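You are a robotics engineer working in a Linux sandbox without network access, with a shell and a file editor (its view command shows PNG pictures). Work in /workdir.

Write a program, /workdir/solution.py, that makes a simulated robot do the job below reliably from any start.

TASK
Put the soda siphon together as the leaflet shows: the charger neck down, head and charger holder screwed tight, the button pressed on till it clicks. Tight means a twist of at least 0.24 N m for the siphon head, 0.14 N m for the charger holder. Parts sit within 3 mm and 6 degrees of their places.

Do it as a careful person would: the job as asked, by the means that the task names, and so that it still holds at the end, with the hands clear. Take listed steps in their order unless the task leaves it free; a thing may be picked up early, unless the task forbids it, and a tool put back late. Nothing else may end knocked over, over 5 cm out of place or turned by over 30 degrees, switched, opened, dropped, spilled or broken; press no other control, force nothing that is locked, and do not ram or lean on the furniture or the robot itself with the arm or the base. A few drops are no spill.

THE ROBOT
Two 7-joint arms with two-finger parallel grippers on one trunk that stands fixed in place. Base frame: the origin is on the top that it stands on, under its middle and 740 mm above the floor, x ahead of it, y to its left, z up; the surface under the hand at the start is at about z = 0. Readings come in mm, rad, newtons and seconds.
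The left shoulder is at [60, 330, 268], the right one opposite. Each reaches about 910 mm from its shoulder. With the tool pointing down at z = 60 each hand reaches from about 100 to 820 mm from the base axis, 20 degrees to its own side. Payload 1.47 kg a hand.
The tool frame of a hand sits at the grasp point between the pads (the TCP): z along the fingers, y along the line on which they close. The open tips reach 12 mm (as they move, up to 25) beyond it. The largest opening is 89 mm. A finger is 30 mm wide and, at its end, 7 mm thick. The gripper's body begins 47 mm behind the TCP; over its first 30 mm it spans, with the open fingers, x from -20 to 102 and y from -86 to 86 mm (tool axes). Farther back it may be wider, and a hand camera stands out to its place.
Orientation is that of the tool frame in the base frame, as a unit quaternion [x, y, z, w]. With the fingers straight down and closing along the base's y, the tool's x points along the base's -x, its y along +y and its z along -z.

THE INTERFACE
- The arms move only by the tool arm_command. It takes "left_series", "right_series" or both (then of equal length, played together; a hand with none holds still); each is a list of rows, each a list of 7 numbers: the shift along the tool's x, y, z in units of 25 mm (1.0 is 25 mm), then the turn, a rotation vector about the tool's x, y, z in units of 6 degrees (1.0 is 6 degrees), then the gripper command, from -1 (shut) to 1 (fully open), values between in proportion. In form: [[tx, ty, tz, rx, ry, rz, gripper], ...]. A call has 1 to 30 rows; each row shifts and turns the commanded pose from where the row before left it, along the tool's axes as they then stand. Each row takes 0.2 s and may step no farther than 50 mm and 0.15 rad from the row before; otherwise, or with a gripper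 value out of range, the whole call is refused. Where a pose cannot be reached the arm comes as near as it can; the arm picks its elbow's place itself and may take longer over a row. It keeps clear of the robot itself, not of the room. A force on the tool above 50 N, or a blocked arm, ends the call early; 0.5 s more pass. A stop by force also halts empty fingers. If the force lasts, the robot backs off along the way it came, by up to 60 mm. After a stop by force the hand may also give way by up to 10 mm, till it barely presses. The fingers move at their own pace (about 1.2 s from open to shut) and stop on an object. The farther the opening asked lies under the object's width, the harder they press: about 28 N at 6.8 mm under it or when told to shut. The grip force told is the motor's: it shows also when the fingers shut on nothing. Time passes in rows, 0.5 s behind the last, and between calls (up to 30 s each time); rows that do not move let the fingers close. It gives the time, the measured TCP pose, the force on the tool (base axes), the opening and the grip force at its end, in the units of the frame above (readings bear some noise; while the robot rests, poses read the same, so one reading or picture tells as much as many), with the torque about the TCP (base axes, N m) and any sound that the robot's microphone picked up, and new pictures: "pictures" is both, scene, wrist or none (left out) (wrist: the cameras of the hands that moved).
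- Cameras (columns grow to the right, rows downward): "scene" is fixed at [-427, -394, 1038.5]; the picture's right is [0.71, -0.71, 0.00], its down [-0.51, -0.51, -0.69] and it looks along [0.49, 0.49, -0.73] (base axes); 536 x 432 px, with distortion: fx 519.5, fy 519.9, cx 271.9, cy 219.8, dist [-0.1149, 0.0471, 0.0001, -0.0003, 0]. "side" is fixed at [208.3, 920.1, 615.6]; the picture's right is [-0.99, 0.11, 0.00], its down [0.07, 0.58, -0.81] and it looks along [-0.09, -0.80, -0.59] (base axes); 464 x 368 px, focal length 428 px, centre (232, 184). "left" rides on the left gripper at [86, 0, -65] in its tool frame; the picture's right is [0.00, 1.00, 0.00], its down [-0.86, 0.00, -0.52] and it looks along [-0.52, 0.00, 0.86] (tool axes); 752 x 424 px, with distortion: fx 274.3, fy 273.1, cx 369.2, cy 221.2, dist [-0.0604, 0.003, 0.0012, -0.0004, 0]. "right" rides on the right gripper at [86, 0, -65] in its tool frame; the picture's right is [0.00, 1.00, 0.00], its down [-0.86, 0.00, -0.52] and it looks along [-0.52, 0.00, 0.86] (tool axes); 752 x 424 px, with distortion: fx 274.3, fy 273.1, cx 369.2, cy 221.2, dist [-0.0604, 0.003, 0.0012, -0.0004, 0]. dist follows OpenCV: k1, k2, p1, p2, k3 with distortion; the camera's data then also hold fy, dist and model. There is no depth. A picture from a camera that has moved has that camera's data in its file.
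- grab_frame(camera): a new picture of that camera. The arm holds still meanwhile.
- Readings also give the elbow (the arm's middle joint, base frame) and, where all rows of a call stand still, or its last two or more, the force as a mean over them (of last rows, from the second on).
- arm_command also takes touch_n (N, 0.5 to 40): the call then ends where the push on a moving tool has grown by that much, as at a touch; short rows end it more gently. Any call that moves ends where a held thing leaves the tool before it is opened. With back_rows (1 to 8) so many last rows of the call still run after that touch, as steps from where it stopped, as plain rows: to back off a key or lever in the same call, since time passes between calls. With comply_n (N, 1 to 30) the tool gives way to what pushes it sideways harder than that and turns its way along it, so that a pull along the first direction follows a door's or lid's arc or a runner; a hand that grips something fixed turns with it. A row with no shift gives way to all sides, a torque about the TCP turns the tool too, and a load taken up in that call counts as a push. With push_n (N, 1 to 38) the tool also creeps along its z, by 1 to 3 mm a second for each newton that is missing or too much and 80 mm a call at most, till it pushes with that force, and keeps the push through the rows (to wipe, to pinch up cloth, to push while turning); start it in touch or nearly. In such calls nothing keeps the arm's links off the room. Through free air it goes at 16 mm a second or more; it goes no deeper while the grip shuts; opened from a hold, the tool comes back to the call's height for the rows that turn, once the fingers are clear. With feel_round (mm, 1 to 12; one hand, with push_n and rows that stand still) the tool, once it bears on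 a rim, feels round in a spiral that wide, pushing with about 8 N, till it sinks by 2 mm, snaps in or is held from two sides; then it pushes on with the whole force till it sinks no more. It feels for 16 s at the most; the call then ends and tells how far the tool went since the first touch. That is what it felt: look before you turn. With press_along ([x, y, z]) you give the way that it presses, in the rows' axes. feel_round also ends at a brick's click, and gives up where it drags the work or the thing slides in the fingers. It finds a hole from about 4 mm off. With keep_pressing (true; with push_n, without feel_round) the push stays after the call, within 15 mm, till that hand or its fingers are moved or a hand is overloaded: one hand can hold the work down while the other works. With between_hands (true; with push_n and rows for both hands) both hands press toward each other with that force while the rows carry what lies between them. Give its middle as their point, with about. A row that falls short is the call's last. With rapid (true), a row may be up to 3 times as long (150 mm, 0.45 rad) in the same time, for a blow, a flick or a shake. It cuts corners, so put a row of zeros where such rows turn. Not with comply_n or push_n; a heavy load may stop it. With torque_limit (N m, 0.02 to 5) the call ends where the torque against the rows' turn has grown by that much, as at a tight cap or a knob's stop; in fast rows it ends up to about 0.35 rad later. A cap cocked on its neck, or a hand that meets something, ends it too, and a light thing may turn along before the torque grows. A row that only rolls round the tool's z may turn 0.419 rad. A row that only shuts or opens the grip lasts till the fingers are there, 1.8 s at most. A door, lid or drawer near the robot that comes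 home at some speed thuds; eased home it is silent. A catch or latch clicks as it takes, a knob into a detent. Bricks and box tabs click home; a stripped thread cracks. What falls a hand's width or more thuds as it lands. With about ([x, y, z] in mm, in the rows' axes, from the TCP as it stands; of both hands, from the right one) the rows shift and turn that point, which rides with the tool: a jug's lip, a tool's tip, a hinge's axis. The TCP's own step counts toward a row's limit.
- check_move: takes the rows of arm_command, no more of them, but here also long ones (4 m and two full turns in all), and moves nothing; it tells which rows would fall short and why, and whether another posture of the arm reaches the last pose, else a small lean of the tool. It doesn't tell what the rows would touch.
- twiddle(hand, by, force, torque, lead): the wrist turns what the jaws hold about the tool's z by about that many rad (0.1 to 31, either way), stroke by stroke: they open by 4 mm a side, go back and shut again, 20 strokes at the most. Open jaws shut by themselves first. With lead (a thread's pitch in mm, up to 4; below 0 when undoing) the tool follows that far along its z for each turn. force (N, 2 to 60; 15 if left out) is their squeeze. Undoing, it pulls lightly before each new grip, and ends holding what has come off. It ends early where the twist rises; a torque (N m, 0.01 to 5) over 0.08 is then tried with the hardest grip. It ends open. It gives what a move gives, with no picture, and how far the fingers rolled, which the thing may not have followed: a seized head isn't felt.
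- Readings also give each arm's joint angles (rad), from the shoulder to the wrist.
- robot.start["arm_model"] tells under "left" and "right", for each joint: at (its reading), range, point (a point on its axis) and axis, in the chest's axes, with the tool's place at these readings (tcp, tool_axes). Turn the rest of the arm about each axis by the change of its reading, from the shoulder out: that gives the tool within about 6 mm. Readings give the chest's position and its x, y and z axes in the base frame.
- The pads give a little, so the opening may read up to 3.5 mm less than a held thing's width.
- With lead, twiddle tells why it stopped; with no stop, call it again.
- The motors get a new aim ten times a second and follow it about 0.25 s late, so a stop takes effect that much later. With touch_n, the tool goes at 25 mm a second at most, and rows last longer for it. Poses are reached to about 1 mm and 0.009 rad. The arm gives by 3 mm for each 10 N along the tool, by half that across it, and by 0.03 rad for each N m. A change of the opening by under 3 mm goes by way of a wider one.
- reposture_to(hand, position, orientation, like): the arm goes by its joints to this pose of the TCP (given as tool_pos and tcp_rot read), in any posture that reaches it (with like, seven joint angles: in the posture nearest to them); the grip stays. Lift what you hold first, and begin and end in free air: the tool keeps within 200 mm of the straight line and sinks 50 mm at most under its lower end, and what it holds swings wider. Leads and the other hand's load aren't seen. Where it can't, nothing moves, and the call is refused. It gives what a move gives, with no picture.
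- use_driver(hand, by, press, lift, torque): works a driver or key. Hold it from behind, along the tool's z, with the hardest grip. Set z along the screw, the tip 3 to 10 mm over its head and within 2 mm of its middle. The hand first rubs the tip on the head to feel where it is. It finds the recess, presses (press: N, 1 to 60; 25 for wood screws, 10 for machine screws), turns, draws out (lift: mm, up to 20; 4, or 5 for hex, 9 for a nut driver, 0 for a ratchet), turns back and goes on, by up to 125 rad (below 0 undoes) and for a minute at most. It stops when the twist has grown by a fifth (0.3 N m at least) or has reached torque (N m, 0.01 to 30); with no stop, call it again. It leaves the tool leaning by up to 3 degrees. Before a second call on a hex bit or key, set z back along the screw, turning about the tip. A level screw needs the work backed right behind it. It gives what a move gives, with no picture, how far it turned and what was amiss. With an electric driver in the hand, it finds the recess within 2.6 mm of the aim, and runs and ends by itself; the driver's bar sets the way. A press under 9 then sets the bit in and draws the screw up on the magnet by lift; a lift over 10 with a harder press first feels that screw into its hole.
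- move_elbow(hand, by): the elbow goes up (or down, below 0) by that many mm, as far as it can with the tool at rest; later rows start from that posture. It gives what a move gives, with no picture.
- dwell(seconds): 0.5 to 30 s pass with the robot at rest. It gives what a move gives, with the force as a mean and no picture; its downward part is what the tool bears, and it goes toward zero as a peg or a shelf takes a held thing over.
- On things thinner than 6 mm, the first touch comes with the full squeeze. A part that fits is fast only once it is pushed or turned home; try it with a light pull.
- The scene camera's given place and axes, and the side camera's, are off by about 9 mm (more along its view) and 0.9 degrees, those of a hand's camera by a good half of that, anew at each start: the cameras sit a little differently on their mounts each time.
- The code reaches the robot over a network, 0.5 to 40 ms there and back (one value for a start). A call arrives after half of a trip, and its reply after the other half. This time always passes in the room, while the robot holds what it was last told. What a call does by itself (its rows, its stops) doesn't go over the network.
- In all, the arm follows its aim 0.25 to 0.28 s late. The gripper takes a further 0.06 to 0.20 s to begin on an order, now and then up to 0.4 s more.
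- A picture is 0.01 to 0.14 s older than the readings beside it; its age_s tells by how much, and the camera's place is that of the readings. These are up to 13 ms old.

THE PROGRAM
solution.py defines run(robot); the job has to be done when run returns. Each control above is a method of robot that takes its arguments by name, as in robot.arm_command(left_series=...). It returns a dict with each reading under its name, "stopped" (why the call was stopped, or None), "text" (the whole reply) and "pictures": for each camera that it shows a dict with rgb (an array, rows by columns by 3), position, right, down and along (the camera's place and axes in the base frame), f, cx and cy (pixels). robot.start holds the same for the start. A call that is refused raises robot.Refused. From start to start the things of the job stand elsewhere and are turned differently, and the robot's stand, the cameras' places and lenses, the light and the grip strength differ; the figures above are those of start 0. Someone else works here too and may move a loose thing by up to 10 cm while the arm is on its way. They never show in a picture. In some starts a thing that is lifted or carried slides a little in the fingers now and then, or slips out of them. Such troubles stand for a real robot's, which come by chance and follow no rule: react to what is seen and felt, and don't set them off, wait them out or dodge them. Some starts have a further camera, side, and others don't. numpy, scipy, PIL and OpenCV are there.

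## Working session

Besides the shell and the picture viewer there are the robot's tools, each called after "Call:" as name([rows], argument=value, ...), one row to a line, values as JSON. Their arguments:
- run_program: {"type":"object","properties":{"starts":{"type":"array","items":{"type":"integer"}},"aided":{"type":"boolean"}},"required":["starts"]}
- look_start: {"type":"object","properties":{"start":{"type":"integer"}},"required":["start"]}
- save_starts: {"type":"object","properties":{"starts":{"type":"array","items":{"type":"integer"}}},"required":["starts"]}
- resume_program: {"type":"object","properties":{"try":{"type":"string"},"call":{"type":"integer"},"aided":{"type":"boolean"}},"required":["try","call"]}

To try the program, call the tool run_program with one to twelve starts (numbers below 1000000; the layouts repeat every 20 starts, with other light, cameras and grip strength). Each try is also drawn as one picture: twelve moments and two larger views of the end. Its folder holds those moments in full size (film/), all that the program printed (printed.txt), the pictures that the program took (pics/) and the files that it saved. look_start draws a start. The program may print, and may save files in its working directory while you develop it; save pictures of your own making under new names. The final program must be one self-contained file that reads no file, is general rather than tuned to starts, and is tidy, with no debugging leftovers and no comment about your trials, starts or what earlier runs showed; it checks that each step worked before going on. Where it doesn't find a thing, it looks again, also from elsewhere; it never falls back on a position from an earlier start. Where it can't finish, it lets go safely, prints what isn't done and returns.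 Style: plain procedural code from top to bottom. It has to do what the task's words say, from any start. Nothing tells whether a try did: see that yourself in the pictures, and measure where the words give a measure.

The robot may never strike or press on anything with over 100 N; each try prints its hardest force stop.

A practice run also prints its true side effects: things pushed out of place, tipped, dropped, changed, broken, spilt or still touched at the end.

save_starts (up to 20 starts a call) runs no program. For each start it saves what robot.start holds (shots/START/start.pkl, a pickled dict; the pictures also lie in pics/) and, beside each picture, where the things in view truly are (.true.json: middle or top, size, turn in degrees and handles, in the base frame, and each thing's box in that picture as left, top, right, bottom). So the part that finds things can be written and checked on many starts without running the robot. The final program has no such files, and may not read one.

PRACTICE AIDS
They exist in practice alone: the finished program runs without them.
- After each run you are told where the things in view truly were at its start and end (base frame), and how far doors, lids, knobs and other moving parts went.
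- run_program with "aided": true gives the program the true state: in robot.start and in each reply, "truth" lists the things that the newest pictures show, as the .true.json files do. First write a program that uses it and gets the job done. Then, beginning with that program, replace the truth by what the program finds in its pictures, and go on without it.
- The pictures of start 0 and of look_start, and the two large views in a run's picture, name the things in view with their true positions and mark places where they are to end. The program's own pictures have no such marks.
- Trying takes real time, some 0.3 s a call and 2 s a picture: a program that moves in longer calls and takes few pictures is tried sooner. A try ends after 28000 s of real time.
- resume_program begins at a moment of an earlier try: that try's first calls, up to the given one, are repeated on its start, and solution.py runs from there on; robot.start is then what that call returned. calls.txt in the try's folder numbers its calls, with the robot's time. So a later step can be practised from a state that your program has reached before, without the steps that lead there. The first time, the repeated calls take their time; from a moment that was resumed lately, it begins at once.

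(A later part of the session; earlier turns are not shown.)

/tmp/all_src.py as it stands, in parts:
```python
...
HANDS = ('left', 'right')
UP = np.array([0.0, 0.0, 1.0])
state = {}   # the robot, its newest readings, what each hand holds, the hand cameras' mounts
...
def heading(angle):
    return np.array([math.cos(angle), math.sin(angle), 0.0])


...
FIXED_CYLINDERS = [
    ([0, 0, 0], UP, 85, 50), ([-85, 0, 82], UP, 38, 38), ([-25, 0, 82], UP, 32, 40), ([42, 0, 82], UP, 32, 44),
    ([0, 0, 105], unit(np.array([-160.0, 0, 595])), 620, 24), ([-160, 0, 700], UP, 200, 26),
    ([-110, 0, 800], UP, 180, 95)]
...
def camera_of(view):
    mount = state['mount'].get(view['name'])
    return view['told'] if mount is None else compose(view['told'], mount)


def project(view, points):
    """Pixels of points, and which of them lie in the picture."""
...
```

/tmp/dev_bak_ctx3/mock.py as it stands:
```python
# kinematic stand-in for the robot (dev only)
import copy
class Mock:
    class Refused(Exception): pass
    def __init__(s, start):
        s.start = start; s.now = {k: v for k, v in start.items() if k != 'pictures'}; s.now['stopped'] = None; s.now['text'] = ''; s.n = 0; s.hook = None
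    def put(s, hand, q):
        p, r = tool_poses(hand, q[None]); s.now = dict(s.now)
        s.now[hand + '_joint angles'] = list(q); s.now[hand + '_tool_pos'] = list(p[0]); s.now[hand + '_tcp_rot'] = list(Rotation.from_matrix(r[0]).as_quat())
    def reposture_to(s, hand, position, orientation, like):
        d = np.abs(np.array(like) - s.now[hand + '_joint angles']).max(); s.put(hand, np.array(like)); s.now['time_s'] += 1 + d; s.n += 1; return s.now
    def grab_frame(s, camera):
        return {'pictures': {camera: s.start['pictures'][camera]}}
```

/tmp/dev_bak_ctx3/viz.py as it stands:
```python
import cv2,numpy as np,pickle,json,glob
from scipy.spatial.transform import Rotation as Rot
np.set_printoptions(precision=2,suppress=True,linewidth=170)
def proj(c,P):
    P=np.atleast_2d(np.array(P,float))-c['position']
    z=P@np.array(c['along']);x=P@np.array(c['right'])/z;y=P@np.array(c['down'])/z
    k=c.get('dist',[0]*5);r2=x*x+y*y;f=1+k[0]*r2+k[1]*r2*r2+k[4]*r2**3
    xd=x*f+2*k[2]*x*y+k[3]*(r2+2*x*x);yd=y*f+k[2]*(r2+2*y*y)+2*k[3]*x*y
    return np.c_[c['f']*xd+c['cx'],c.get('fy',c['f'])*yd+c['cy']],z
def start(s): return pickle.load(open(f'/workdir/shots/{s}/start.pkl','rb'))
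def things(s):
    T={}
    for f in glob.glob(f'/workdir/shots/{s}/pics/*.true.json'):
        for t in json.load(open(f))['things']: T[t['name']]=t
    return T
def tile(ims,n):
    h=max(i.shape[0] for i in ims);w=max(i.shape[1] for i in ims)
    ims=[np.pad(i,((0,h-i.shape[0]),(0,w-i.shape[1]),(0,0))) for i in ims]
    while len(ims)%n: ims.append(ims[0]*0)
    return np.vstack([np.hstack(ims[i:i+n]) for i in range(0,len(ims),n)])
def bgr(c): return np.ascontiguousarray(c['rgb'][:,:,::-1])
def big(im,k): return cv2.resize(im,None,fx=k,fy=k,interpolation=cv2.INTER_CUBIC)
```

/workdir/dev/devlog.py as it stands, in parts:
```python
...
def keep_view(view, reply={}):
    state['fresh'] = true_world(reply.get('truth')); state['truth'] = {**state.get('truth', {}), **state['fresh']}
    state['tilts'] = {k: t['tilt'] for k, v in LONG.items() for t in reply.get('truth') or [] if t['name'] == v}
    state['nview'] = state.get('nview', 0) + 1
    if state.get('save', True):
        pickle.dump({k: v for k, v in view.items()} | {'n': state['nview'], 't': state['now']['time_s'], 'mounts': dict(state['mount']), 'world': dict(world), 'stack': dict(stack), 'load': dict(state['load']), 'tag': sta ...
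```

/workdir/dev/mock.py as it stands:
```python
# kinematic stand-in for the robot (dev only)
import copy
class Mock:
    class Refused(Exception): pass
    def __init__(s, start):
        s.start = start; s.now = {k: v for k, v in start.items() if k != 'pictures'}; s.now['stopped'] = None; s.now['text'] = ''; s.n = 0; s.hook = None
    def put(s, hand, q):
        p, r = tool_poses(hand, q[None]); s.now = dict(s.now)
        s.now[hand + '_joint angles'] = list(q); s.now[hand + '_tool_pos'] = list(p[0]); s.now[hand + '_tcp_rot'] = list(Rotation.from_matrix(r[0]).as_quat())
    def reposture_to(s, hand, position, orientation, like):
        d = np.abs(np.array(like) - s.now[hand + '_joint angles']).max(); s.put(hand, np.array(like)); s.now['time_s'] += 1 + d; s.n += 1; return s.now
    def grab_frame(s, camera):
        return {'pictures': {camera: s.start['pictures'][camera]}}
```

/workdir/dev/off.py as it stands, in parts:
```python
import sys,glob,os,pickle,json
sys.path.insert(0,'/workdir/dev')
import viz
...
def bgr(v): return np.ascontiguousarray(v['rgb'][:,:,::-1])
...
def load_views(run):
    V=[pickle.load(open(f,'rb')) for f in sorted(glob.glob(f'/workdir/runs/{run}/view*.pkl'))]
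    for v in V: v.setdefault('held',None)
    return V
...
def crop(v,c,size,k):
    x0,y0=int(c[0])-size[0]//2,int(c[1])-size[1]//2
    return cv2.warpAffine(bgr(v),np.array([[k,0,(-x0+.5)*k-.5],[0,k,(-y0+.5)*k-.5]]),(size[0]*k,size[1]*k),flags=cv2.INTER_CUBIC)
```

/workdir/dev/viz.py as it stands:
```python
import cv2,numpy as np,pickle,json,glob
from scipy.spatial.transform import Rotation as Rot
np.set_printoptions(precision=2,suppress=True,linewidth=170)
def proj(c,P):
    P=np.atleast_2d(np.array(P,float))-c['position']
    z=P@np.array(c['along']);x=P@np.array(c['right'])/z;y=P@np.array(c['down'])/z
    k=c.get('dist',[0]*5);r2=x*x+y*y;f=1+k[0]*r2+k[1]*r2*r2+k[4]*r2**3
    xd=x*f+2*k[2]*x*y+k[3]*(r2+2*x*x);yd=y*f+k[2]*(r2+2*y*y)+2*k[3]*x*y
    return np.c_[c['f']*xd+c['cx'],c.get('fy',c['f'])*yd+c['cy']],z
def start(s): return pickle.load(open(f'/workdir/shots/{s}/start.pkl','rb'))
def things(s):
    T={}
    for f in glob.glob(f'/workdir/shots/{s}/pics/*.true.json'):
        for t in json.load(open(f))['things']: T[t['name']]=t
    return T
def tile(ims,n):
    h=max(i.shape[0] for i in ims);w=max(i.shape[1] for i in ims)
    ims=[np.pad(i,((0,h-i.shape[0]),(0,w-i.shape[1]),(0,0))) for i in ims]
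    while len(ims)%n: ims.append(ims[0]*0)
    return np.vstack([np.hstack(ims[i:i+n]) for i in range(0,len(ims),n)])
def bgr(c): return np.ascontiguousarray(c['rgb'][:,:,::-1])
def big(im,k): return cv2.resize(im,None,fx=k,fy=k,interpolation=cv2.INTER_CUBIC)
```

View /workdir/v/a.png

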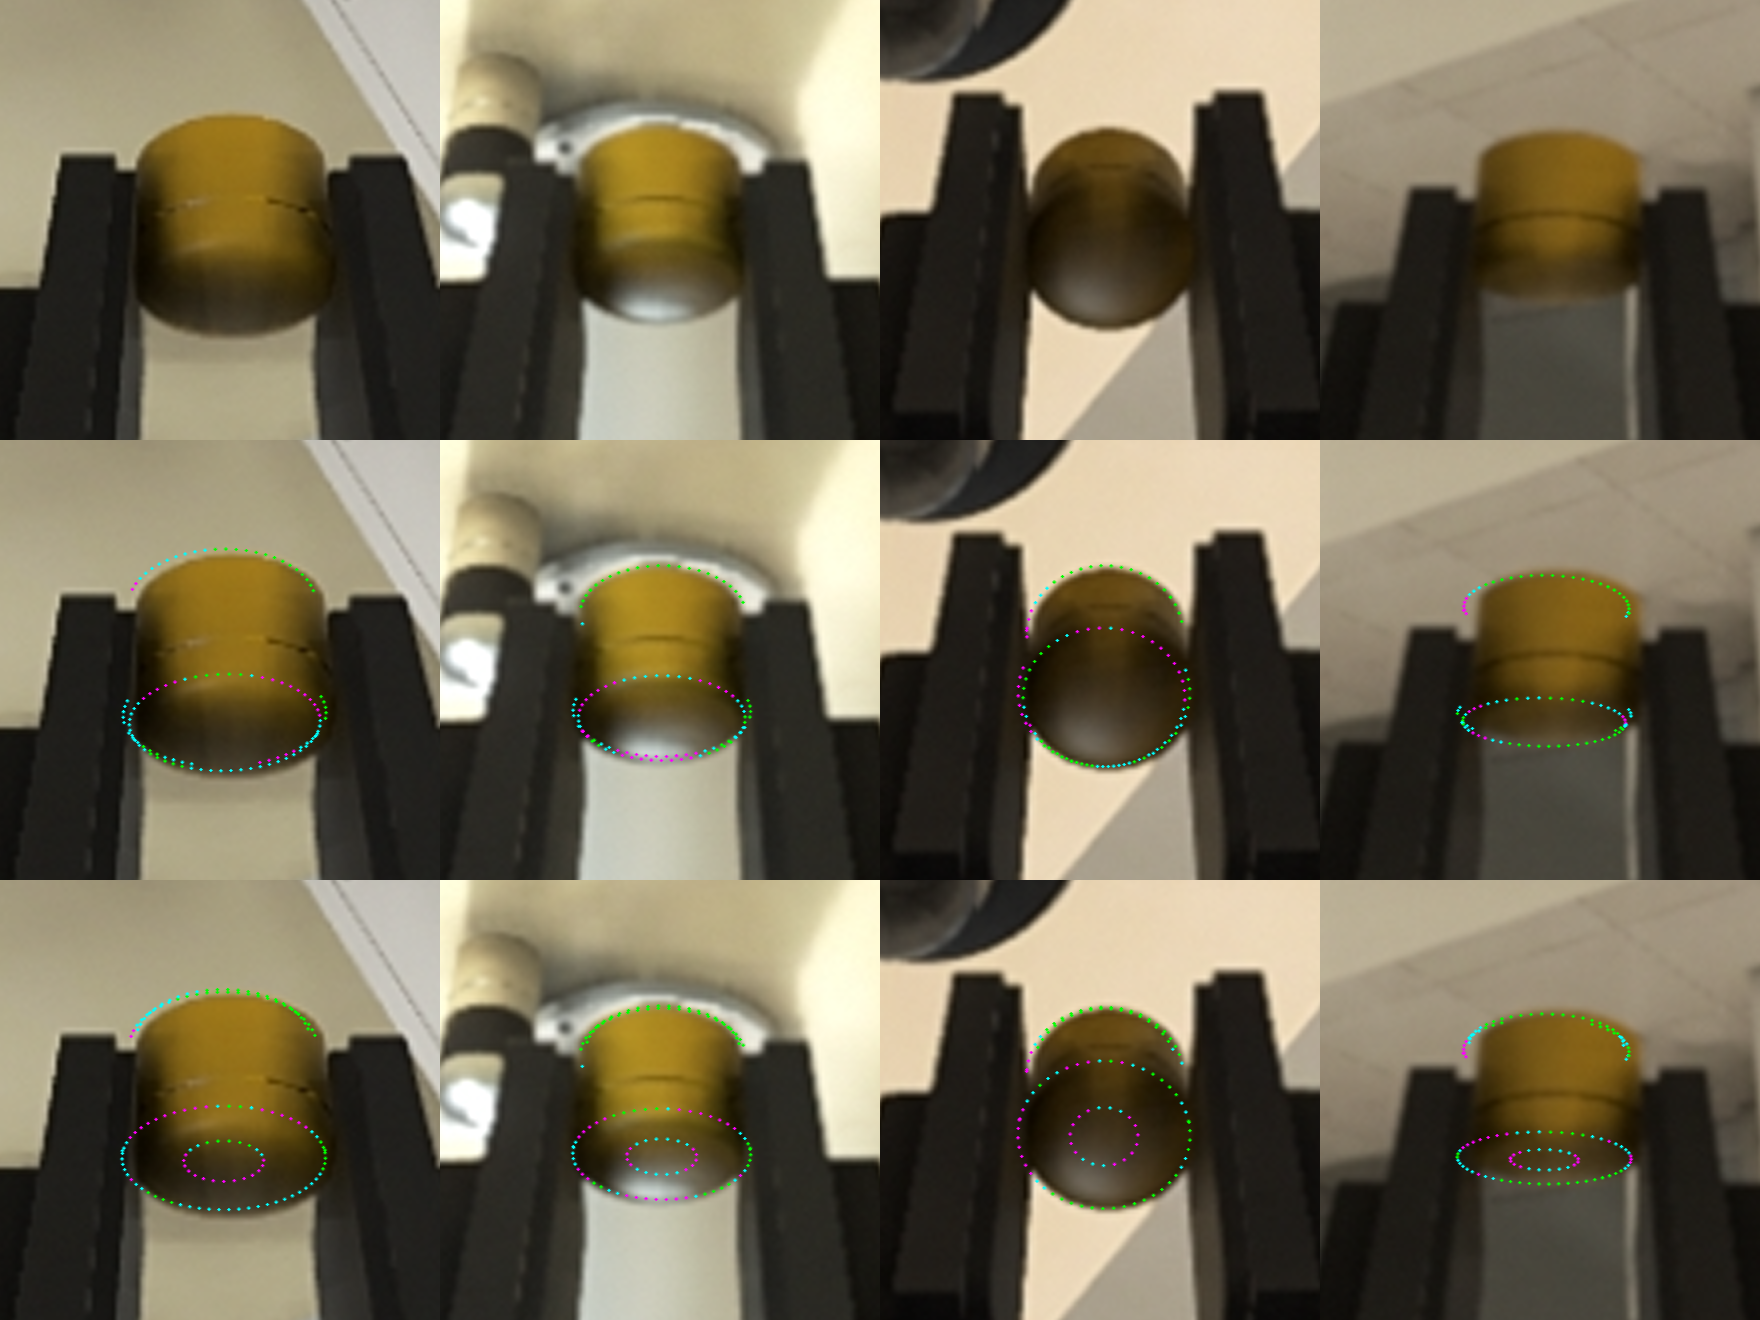

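```bash
cd /workdir; cat > /tmp/t58.py <<'E'
import sys; sys.path.insert(0,'/workdir/dev')
exec(open('/workdir/dev/off.py').read())
rows=[]
for run in ('026_start35','026_start37','023_start20','023_start21','023_start25','023_start27','023_start34'):
    ims=[]
    for f in sorted(glob.glob(f'/workdir/runs/{run}/view*.pkl')):
        v=pickle.load(open(f,'rb'))
        t=[x for x in v.get('raw truth') or [] if 'button' in x['name']]
        if t and t[0]['tilt']>20 and v['name'] in HANDS and len(ims)<9:
            state['mount']=v['mounts']; c=np.array(t[0]['centre'],float); far=np.linalg.norm(c-camera_of(v)[0])
            if far>480: continue
            px=project(v,c)[0]; n=int(np.clip(274*48/far,24,100))//2*2
            im=cv2.resize(crop(v,px,(n,n),8),(200,200),interpolation=cv2.INTER_AREA); cv2.putText(im,'%s %d t%d d%d'%(run[-2:],v['n'],t[0]['tilt'],far),(2,14),0,.5,(0,0,255)); ims.append(im)
    if ims: rows.append(np.hstack(ims+[np.zeros((200,200,3),np.uint8)]*(9-len(ims))))
cv2.imwrite('/workdir/v/a.png',np.vstack(rows))
E
python /tmp/t58.py
```

```text
(no output)
```

View /workdir/v/a.png

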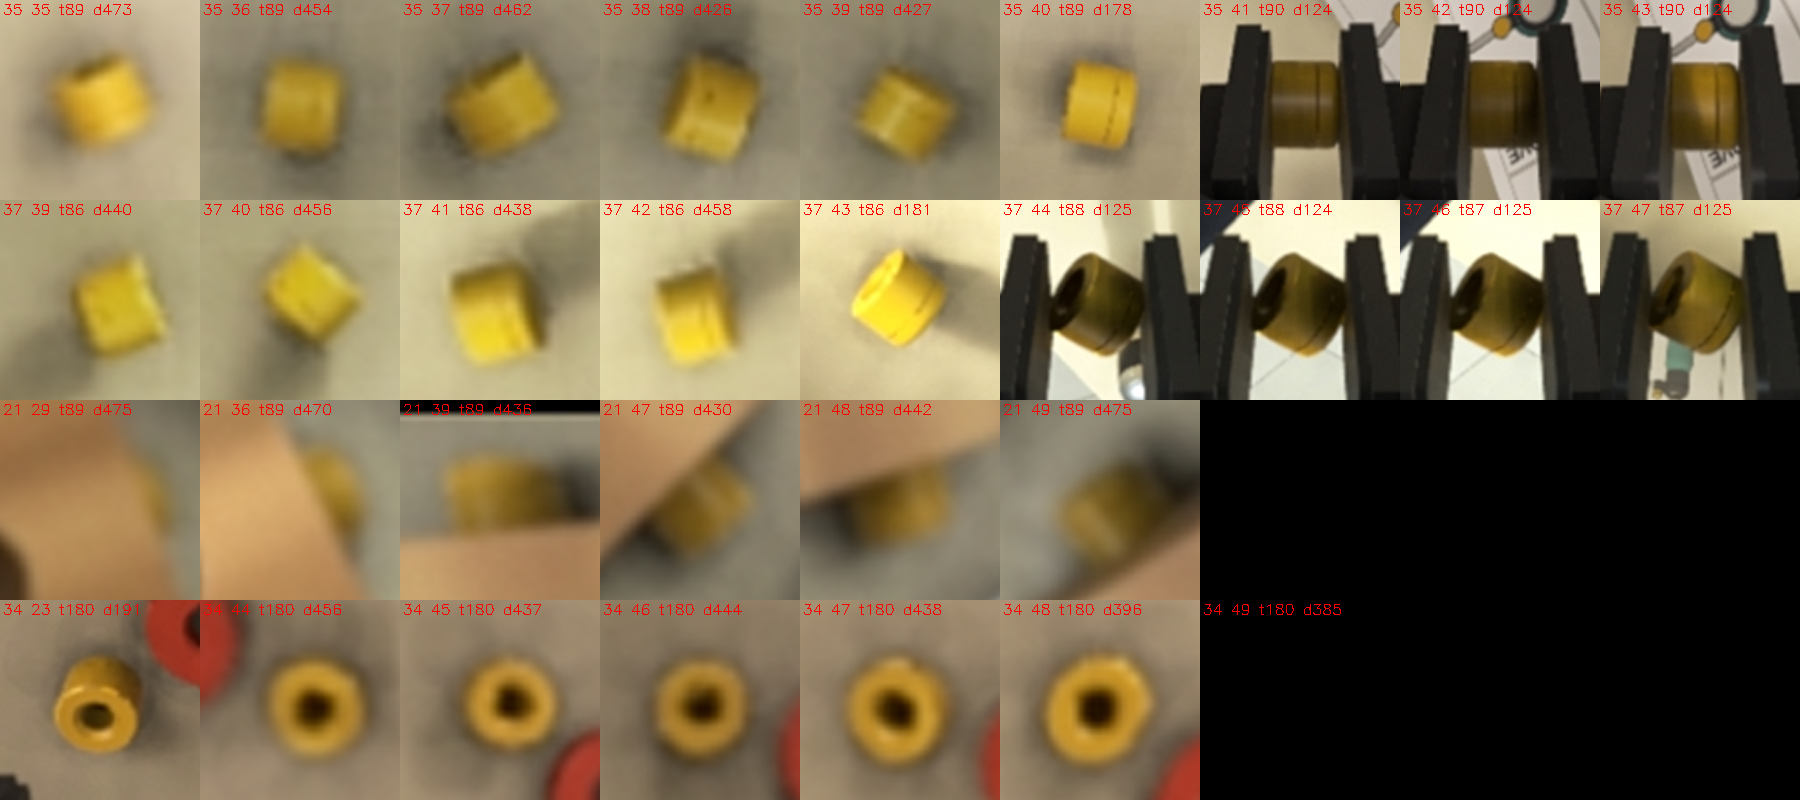

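```bash
cd /workdir; cat runs/02[56]_start*/printed.txt | grep "shut on" | sed 's/.*shut on //' | awk '{n=$1; w=$2; if ($2=="tube") w=$3; a[n]=a[n]" "w} END{for(k in a) print k, a[k]}' | while read n rest; do echo $n $(echo $rest | tr ' ' '\n' | sort -n | uniq -c | awk '{printf "%s(%s) ",$2,$1}'); done; echo; cat runs/02[56]_start*/printed.txt | grep "  look " | sed 's/.*look //' | python -c "
import sys,re,collections
d=collections.defaultdict(list)
for l in sys.stdin:
    m=re.match(r'([a-z ]+) \[.*?\] ([\d.]+)',l); d[m[1]].append(float(m[2]))
for k,v in d.items(): print(k,sorted(v)[:14],'n',len(v))
"; sed -n '/gasket is in place/,$p' runs/026_start39/printed.txt | head -24 | cut -c1-220; sed -n 1,40p runs/026_start39/printed.txt | cut -c1-200; grep -E "found head|site|head" runs/026_start31/printed.txt | head -5 | cut -c1-300
```

```text
level 0.0(1) 0.1(1) 31.8(1) 31.9(1) 32.1(1) 32.2(2) 32.3(1) 32.4(1) 32.6(2) 32.7(1) 32.8(4) 33.0(2)
gasket 30.8(1) 31.0(2) 31.1(1) 31.3(1) 31.4(2) 31.6(2) 31.7(4) 31.8(1) 32.0(1) 32.2(1)
riser 11.4(1) 11.6(3) 11.8(4) 11.9(2) 12.0(2) 12.1(3) 12.2(2)
holder 35.0(4) 35.1(4) 35.2(4) 35.3(9) 35.4(8) 35.5(3) 35.6(9) 35.7(12) 35.8(11) 35.9(12) 36.0(7) 36.1(8) 36.2(2)
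charger 16.9(1) 17.1(1) 17.5(3) 17.7(4) 17.9(1) 18.0(1)
button 0.2(1) 15.2(1) 18.2(1) 18.5(1) 18.6(4) 18.7(1) 18.8(3) 18.9(2) 19.0(1) 21.8(1)
bottle 35.3(1) 35.5(1) 58.7(2) 58.8(1) 59.0(1) 59.2(2) 59.3(1) 59.4(1) 59.5(3) 59.6(4) 59.8(2) 59.9(5) 60.1(2)
head 0.1(1) 25.4(2) 25.5(3) 25.6(2) 25.7(9) 25.8(5) 25.9(11) 26.0(14) 26.1(14) 26.2(8) 26.3(14) 26.4(11) 26.5(16) 26.6(5) 26.7(4) 69.3(1)

The gasket is in place.
[294] plan_fetching head left rating 36 [ 1.38 -0.17 -0.    2.48  0.    0.83  1.12] tool z [ 0.  0. -1.]
[305]   look head [134.65 -47.99   0.  ] 0.72 off truth [-0.43 -0.37  0.  ] yaw 1 true tilt 0 
[311]   shut on head 26.3 28.2 [0.2 0.3 0.4]
[313] plan_placing head left rating 36 [ 0.78 -0.69  0.    2.52  0.    1.31  0.07] tool z [ 0.  0. -1.]
[316]   call left [238.3  91.8 278.2] F [ 0.1 -0.1 -0.2] Tz 0.01 w 0.2 21.1  ['heard: thud']
Trouble: the head left the fingers.
[316] ^
[316]   call left [238.4  91.6 278. ] F [0.7 0.2 0.1] Tz 0.06 w 0.2 23.1 stopped in row 1 (left hand): the held thing left the tool; the commanded pose is now the  
While drawing back, the left hand was stopped on its way.
[350] found head [ 99.34 124.62  25.3 ] 0.55 off [ 1.99 35.49 46.3 ]
[350] plan_fetching head right rating 23 [ 1.36  0.12 -0.1   2.31  0.64  0.93  0.91] tool z [-0.48  0.05 -0.88]
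[388]   look head [ 98.2  123.72  25.3 ] 0.78 off truth [ 0.85 34.59 46.3 ] yaw 0 true tilt 90 
[394]   shut on head 69.3 27.5 [-0.4  0.   0.1]
[396] plan_laying right right rating 21 [ 1.26 -0.2   0.    2.54 -0.    0.8  -1.88] tool z [ 0.  0. -1.]
[407]   call right [172.5  23.1  78. ] F [-0.4 -0.4 -0.9] Tz -0.01 w 0.0 7.6 stopped in row 3 (right hand): the held thing left the tool; the commanded pose is now the 
Trouble: the head left the fingers.
[407] ^
[448] found head [ 85.82 -80.7   25.3 ] 0.57 off [ 13.32 -32.18  46.3 ]
Trouble: the arms found no way there.
[448] ^
Trouble: the arms found no way there.
[448] ^
Trouble: the arms found no way there.
[62] calibration 2440 1115 median miss 0.19872592206786202 [ 0.71  2.55  5.87  0.48 -0.23  0.36  2.33  2.88 -4.52  0.6   0.11  0.42] [0.2  0.28 0.31 0.03 0.02 0.02 0.46 0.4  0.31 0.04 0.05 0.03]
[62] leaflet 674 [-9.12 -6.44  0.  ] 0.6449728176003712
[62] rack 961 [2.83 0.43 0.  ] 0.6140408938953248
[62] found bottle [102.43 232.87   0.  ] 0.71 off [-0.57  0.87  0.  ]
[62] found head [134.22 -47.19   0.  ] 0.67 off [-0.86  0.43  0.  ]
[62] found gasket [174.14 151.06   0.  ] 0.66 off [-0.86  0.06  0.  ]
[62] found charger [492.1  276.47   0.  ] 0.75 off [-0.9   0.47  0.  ]
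[62] found button [294.22 280.84   0.  ] 0.76 off [-0.78  0.84  0.  ]
[62] found holder [-136.28   71.42    0.  ] 0.58 off [-1.28  0.42  0.  ]
[62] found riser tube [454.05 434.23   6.  ] 0.67 off [-0.95  0.23  0.  ]
[132] calibration 5986 2856 median miss 0.19356058074077132 [ 0.56  2.72  6.22  0.52 -0.2   0.4   2.37  3.31 -4.14  0.65  0.11  0.45] [0.14 0.17 0.21 0.02 0.01 0.01 0.18 0.2  0.21 0.02 0.02 0.01]
[132] found level tube [240.69 501.89   0.  ] 0.67 off [-0.31  0.89  0.  ]
[132] site [285.44 108.56   0.  ] 21.815483567056283 [('level tube', ('left', 21)), ('riser tube', ('left', 17)), ('gasket', ('left', 20)), ('head', ('left', 22)), None, ('button', ('left', 17)), ('ch
[132] plan_fetching bottle left rating 26 [ 1.11 -0.87 -0.01  2.73  0.02  1.79  0.05] tool z [-0.24  0.42 -0.88]
[165]   look bottle [102.5  232.16   0.  ] 0.66 off truth [-0.5   0.16  0.  ] true tilt 0 
[171]   shut on bottle 35.5 28.5 [-0.1  0.6  0.1]
[173] plan_placing bottle left rating 36 [ 0.67  0.11 -0.05  2.04  0.14  1.48  0.22] tool z [-0.45  0.16 -0.88]
[175]   load bottle slid [-1.95 -0.63  0.17] swung -0.6 0.53 off truth [-1.62  0.03  0.49] true tilt 0 | before off truth [-0.15 -1.17 -0.29] true tilt 0
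[182]   call left [288.8 107.1 152.7] F [-0.1  0.3 -2. ] Tz -0.02 w 35.5 27.9 stopped in row 4 (left hand): the force on the tool changed by as much as was asked; the c 
[182]   lowered bottle short 0.7 aside [0.28 0.03] [-0.1  0.3 -2. ] 
[185] plan_fetching level tube left rating 22 [-0.76 -0.67 -0.    2.93 -0.    0.88 -2.85] tool z [ 0.  0. -1.]
[191]   look level tube [240.57 501.63   0.  ] 0.77 off truth [-0.43  0.63  0.  ] true tilt 0 
[196]   shut on level tube 31.9 28.0 [0.6 0.3 0.8]
[199] plan_placing level tube left rating 36 [ 0.8  -0.68  0.03  2.65  0.02  1.17  0.46] tool z [ 0. -0. -1.]
[206]   look bottle [286.11 108.75   0.  ] 0.76 off truth [-0.89 -0.25  0.  ] true tilt 0 
[206]   load level tube slid [-0.23  0.53  0.2 ] swung 0.2 0.45 off truth [-1.46 -0.02  0.1 ] true tilt 1 | before off truth [-1.07  0.41  0.3 ] true tilt 1
[212]   call left [287.8 109.4 164.6] F [0.7 0.2 0.9] Tz 0.02 w 31.9 27.6 stopped in row 11 (left hand): the force on the tool changed by as much as was asked; the  
[212]   lowered level tube short -0.2 aside [0.23 0.27] [0.7 0.2 0.9] 
[217]   look bottle [287.09 109.     0.  ] 0.72 off truth [0.09 0.   0.  ] true tilt 0 
[217]   seated level tube [287.37 109.13 108.29] 0.70 off truth [-0.63  0.13  0.29] true tilt 0 
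The level tube is in place.
[217] plan_fetching riser tube left rating 35 [-0.26 -0.24 -0.    2.13 -0.    1.25 -2.7 ] tool z [ 0.  0. -1.]
[224]   look riser tube [454.26 434.63   6.  ] 0.79 off truth [-0.74  0.63  0.  ] true tilt 0 
[229]   shut on riser tube 11.8 27.8 [0.7 0.4 0.1]
[233] plan_placing riser tube left rating 36 [ 0.76 -0.56 -0.02  2.28 -0.01  1.41 -1.69] tool z [ 0. -0. -1.]
[235]   look bottle [286.94 109.86   0.  ] 0.72 off truth [-0.06  0.86  0.  ] true tilt 0 
[235]   load riser tube slid [-3.02 -0.15 -0.9 ] swung -0.8 0.24 off truth [1.49 1.93 1.12] true tilt 2 | before off truth [-0.9   0.09  0.2 ] true tilt 2
[248]   call left [288.9 111.  177.9] F [-0.6 -0.3  0.2] Tz 0.02 w 11.5 28.9 stopped in row 7 (left hand): the force on the tool changed by as much as was asked; the c 
[248]   lowered riser tube short 0.2 aside [1.93 0.35] [-0.6 -0.3  0.2] 
[253]   look bottle [286.78 109.9    0.  ] 0.75 off truth [-0.22  0.9   0.  ] true tilt 0 
[52] found head [-84.66 -44.22   0.  ] 0.50 off [0.31 0.71 0.  ]
[52] site None 6.0 [('level tube', ('left', 27)), ('riser tube', ('left', 29)), ('gasket', ('left', 22)), ('head', None), ('left', 17), ('button', ('left', 21)), ('charger', ('left', 16)), ('holder', ('left', 11)), ('left', 20)]
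Stopped, because too much went wrong with the head. Not done: head, button, charger, holder.Traceback (most recent call last):
  File "<string>", line 5, in <module>
    m=re.match(r'([a-z ]+) \[.*?\] ([\d.]+)',l); d[m[1]].append(float(m[2]))
                                                   ~^^^
TypeError: 'NoneType' object is not subscriptable
```

```bash
cd /workdir; cat > /tmp/t59.py <<'E'
import sys; sys.path.insert(0,'/workdir/dev')
exec(open('/workdir/dev/off.py').read())
ims=[]
for run,pick in (('026_start39',lambda v:v['t']>380),('026_start31',lambda v:True)):
    L=[]
    for f in sorted(glob.glob(f'/workdir/runs/{run}/view*.pkl')):
        v=pickle.load(open(f,'rb'))
        t=[x for x in v.get('raw truth') or [] if 'head' in x['name']]
        if t and pick(v):
            state['mount']=v['mounts']; c=np.array(t[0]['centre'],float); far=np.linalg.norm(c-camera_of(v)[0])
            px=project(v,c)[0]; n=int(np.clip(v['lens'][0,0]*300/far,60,300))//2*2
            im=cv2.resize(crop(v,px,(n,n),4),(400,400),interpolation=cv2.INTER_AREA); cv2.putText(im,'%s %d t%d d%d'%(run[-2:],v['n'],t[0]['tilt'],far),(2,14),0,.5,(0,0,255)); L.append(im)
    print(run,len(L)); ims.append(np.hstack((L+[L[0]*0]*4)[:4]))
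    if len(L)>4: ims.append(np.hstack((L[4:]+[L[0]*0]*4)[:4]))
cv2.imwrite('/workdir/v/a.png',np.vstack(ims))
E
python /tmp/t59.py
```

```text
026_start39 6
026_start31 25
```

View /workdir/v/a.png

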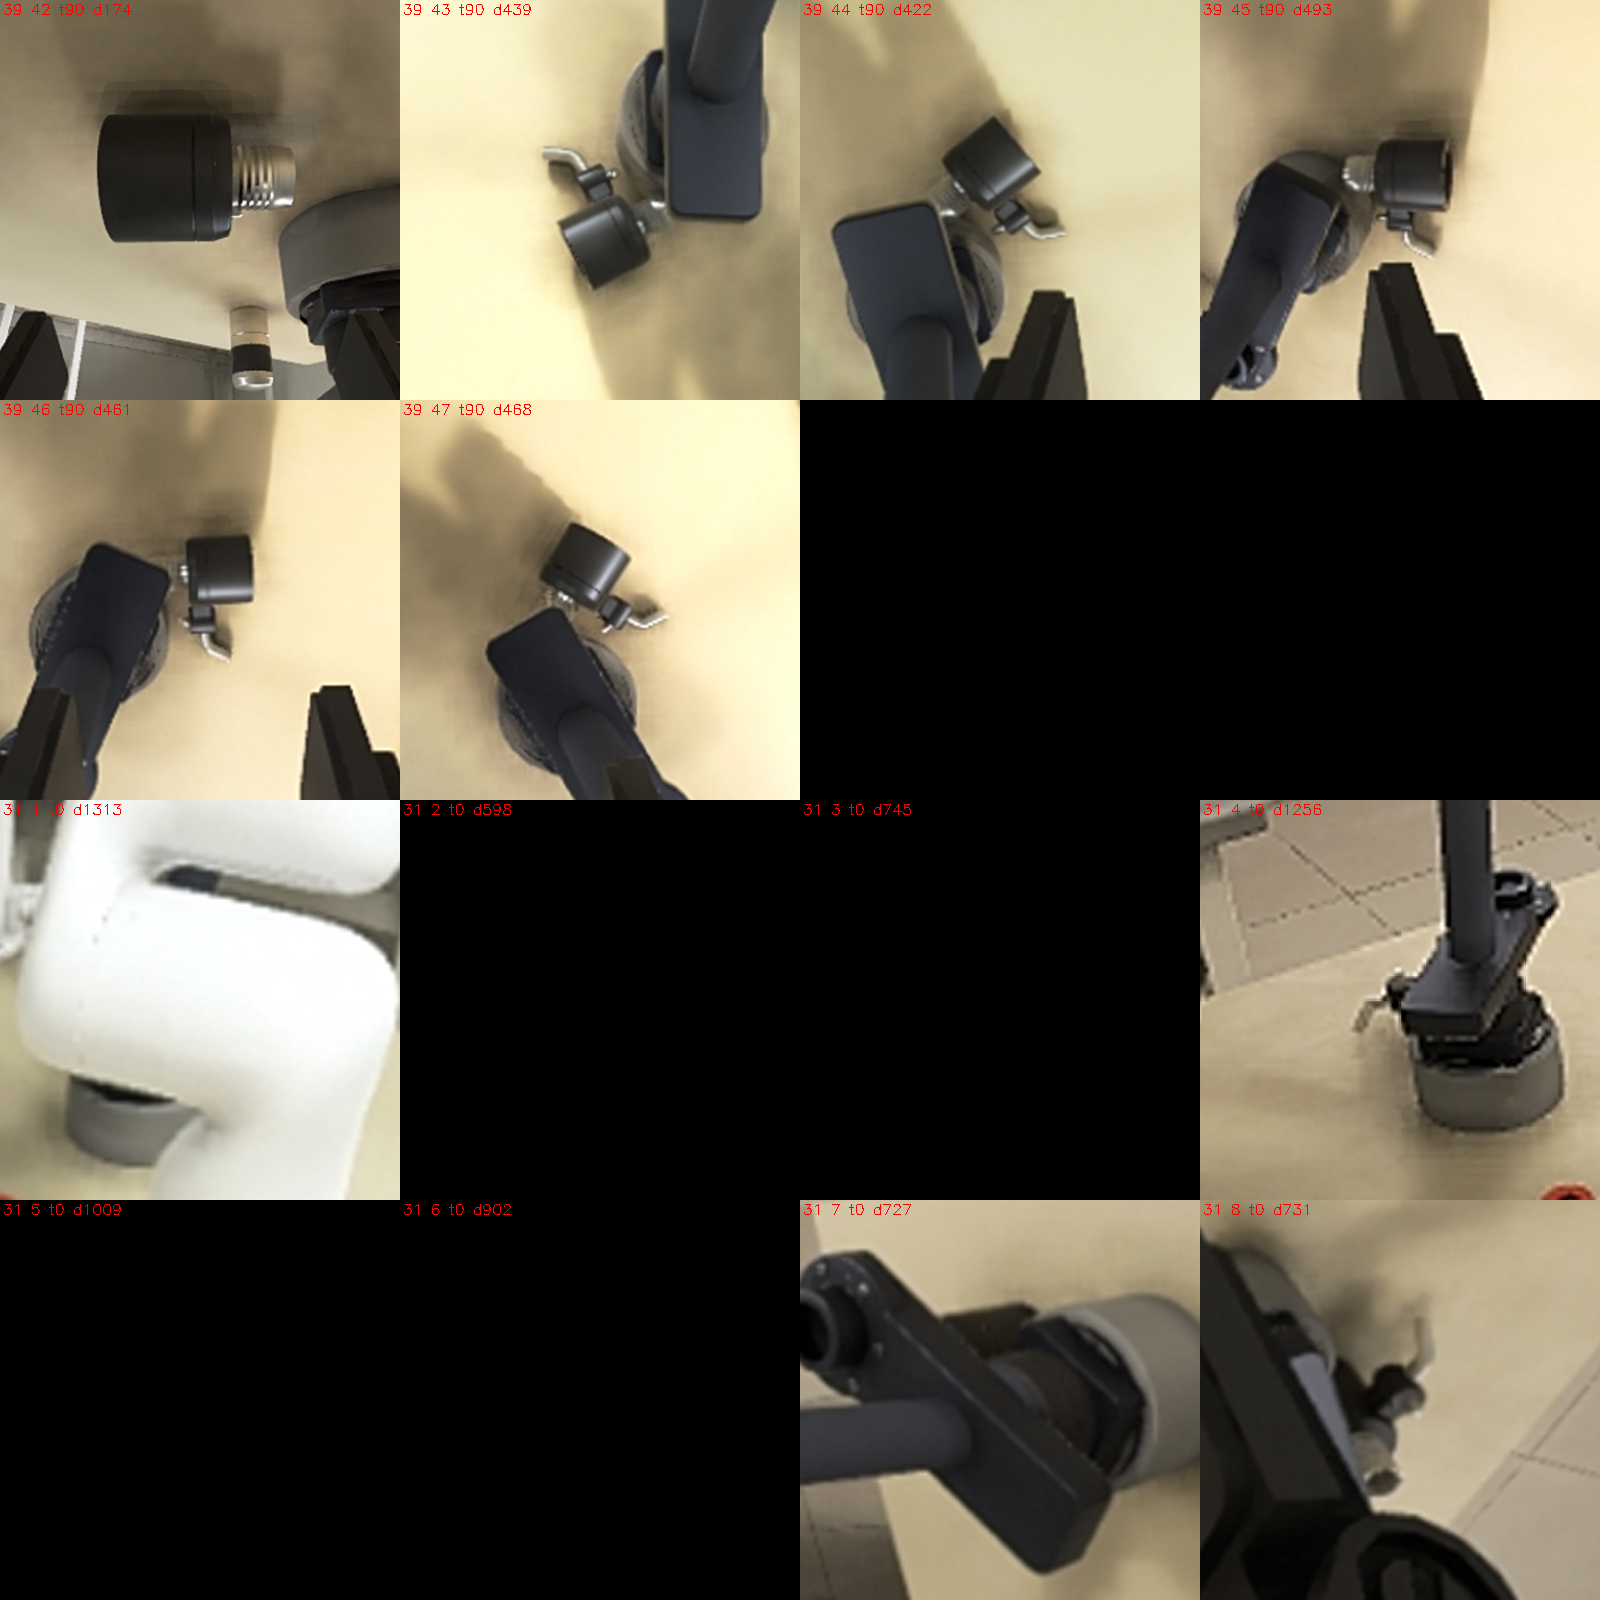

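```bash
cd /workdir; grep -hE "above bottle" runs/02[56]_start*/printed.txt | grep -oE "yaw -?[0-9]+" | sort | uniq -c; cat > /tmp/t60.py <<'E'
import sys; sys.path.insert(0,'/workdir/dev')
exec(open('/workdir/dev/off.py').read())
ims=[]
for f in sorted(glob.glob('/workdir/runs/026_start29/view*.pkl')):
    v=pickle.load(open(f,'rb'))
    if 655<v['t']<665: ims.append(cv2.resize(bgr(v)[:,164:588],(800,800)))
def over(v):
    im=cv2.resize(bgr(v),None,fx=5,fy=5,interpolation=cv2.INTER_CUBIC)
    for foot,axis,h,r in FIXED_CYLINDERS[:4]:
        for z in (0,h):
            P=np.array([np.array(foot)+UP*z+r*heading(a) for a in np.linspace(0,6.28,60)])
            for p in project(v,P)[0]: cv2.circle(im,tuple(((p+.5)*5).astype(int)),2,(0,255,0) if z else (0,0,255),-1)
    c=((project(v,np.array([-20,0,60.]))[0])*5).astype(int); im=np.pad(im,((400,400),(400,400),(0,0)))
    return im[c[1]:c[1]+800,c[0]:c[0]+800]
for run,n in (('026_start39',43),('026_start39',45),('026_start31',7)):
    v=pickle.load(open(f'/workdir/runs/{run}/view{n:03d}.pkl','rb')); state['mount']=pickle.load(open(f'/workdir/runs/{run}/view020.pkl','rb'))['mounts']; ims.append(over(v))
cv2.imwrite('/workdir/v/a.png',np.vstack([np.hstack(ims[:2]),np.hstack(ims[2:4])]))
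E
python /tmp/t60.py
```

```text
     28 yaw -0
     17 yaw -1
      1 yaw -14
      1 yaw -174
      1 yaw -26
      1 yaw -27
      1 yaw -47
      1 yaw -78
      1 yaw -79
     33 yaw 0
     19 yaw 1
      1 yaw 39
```

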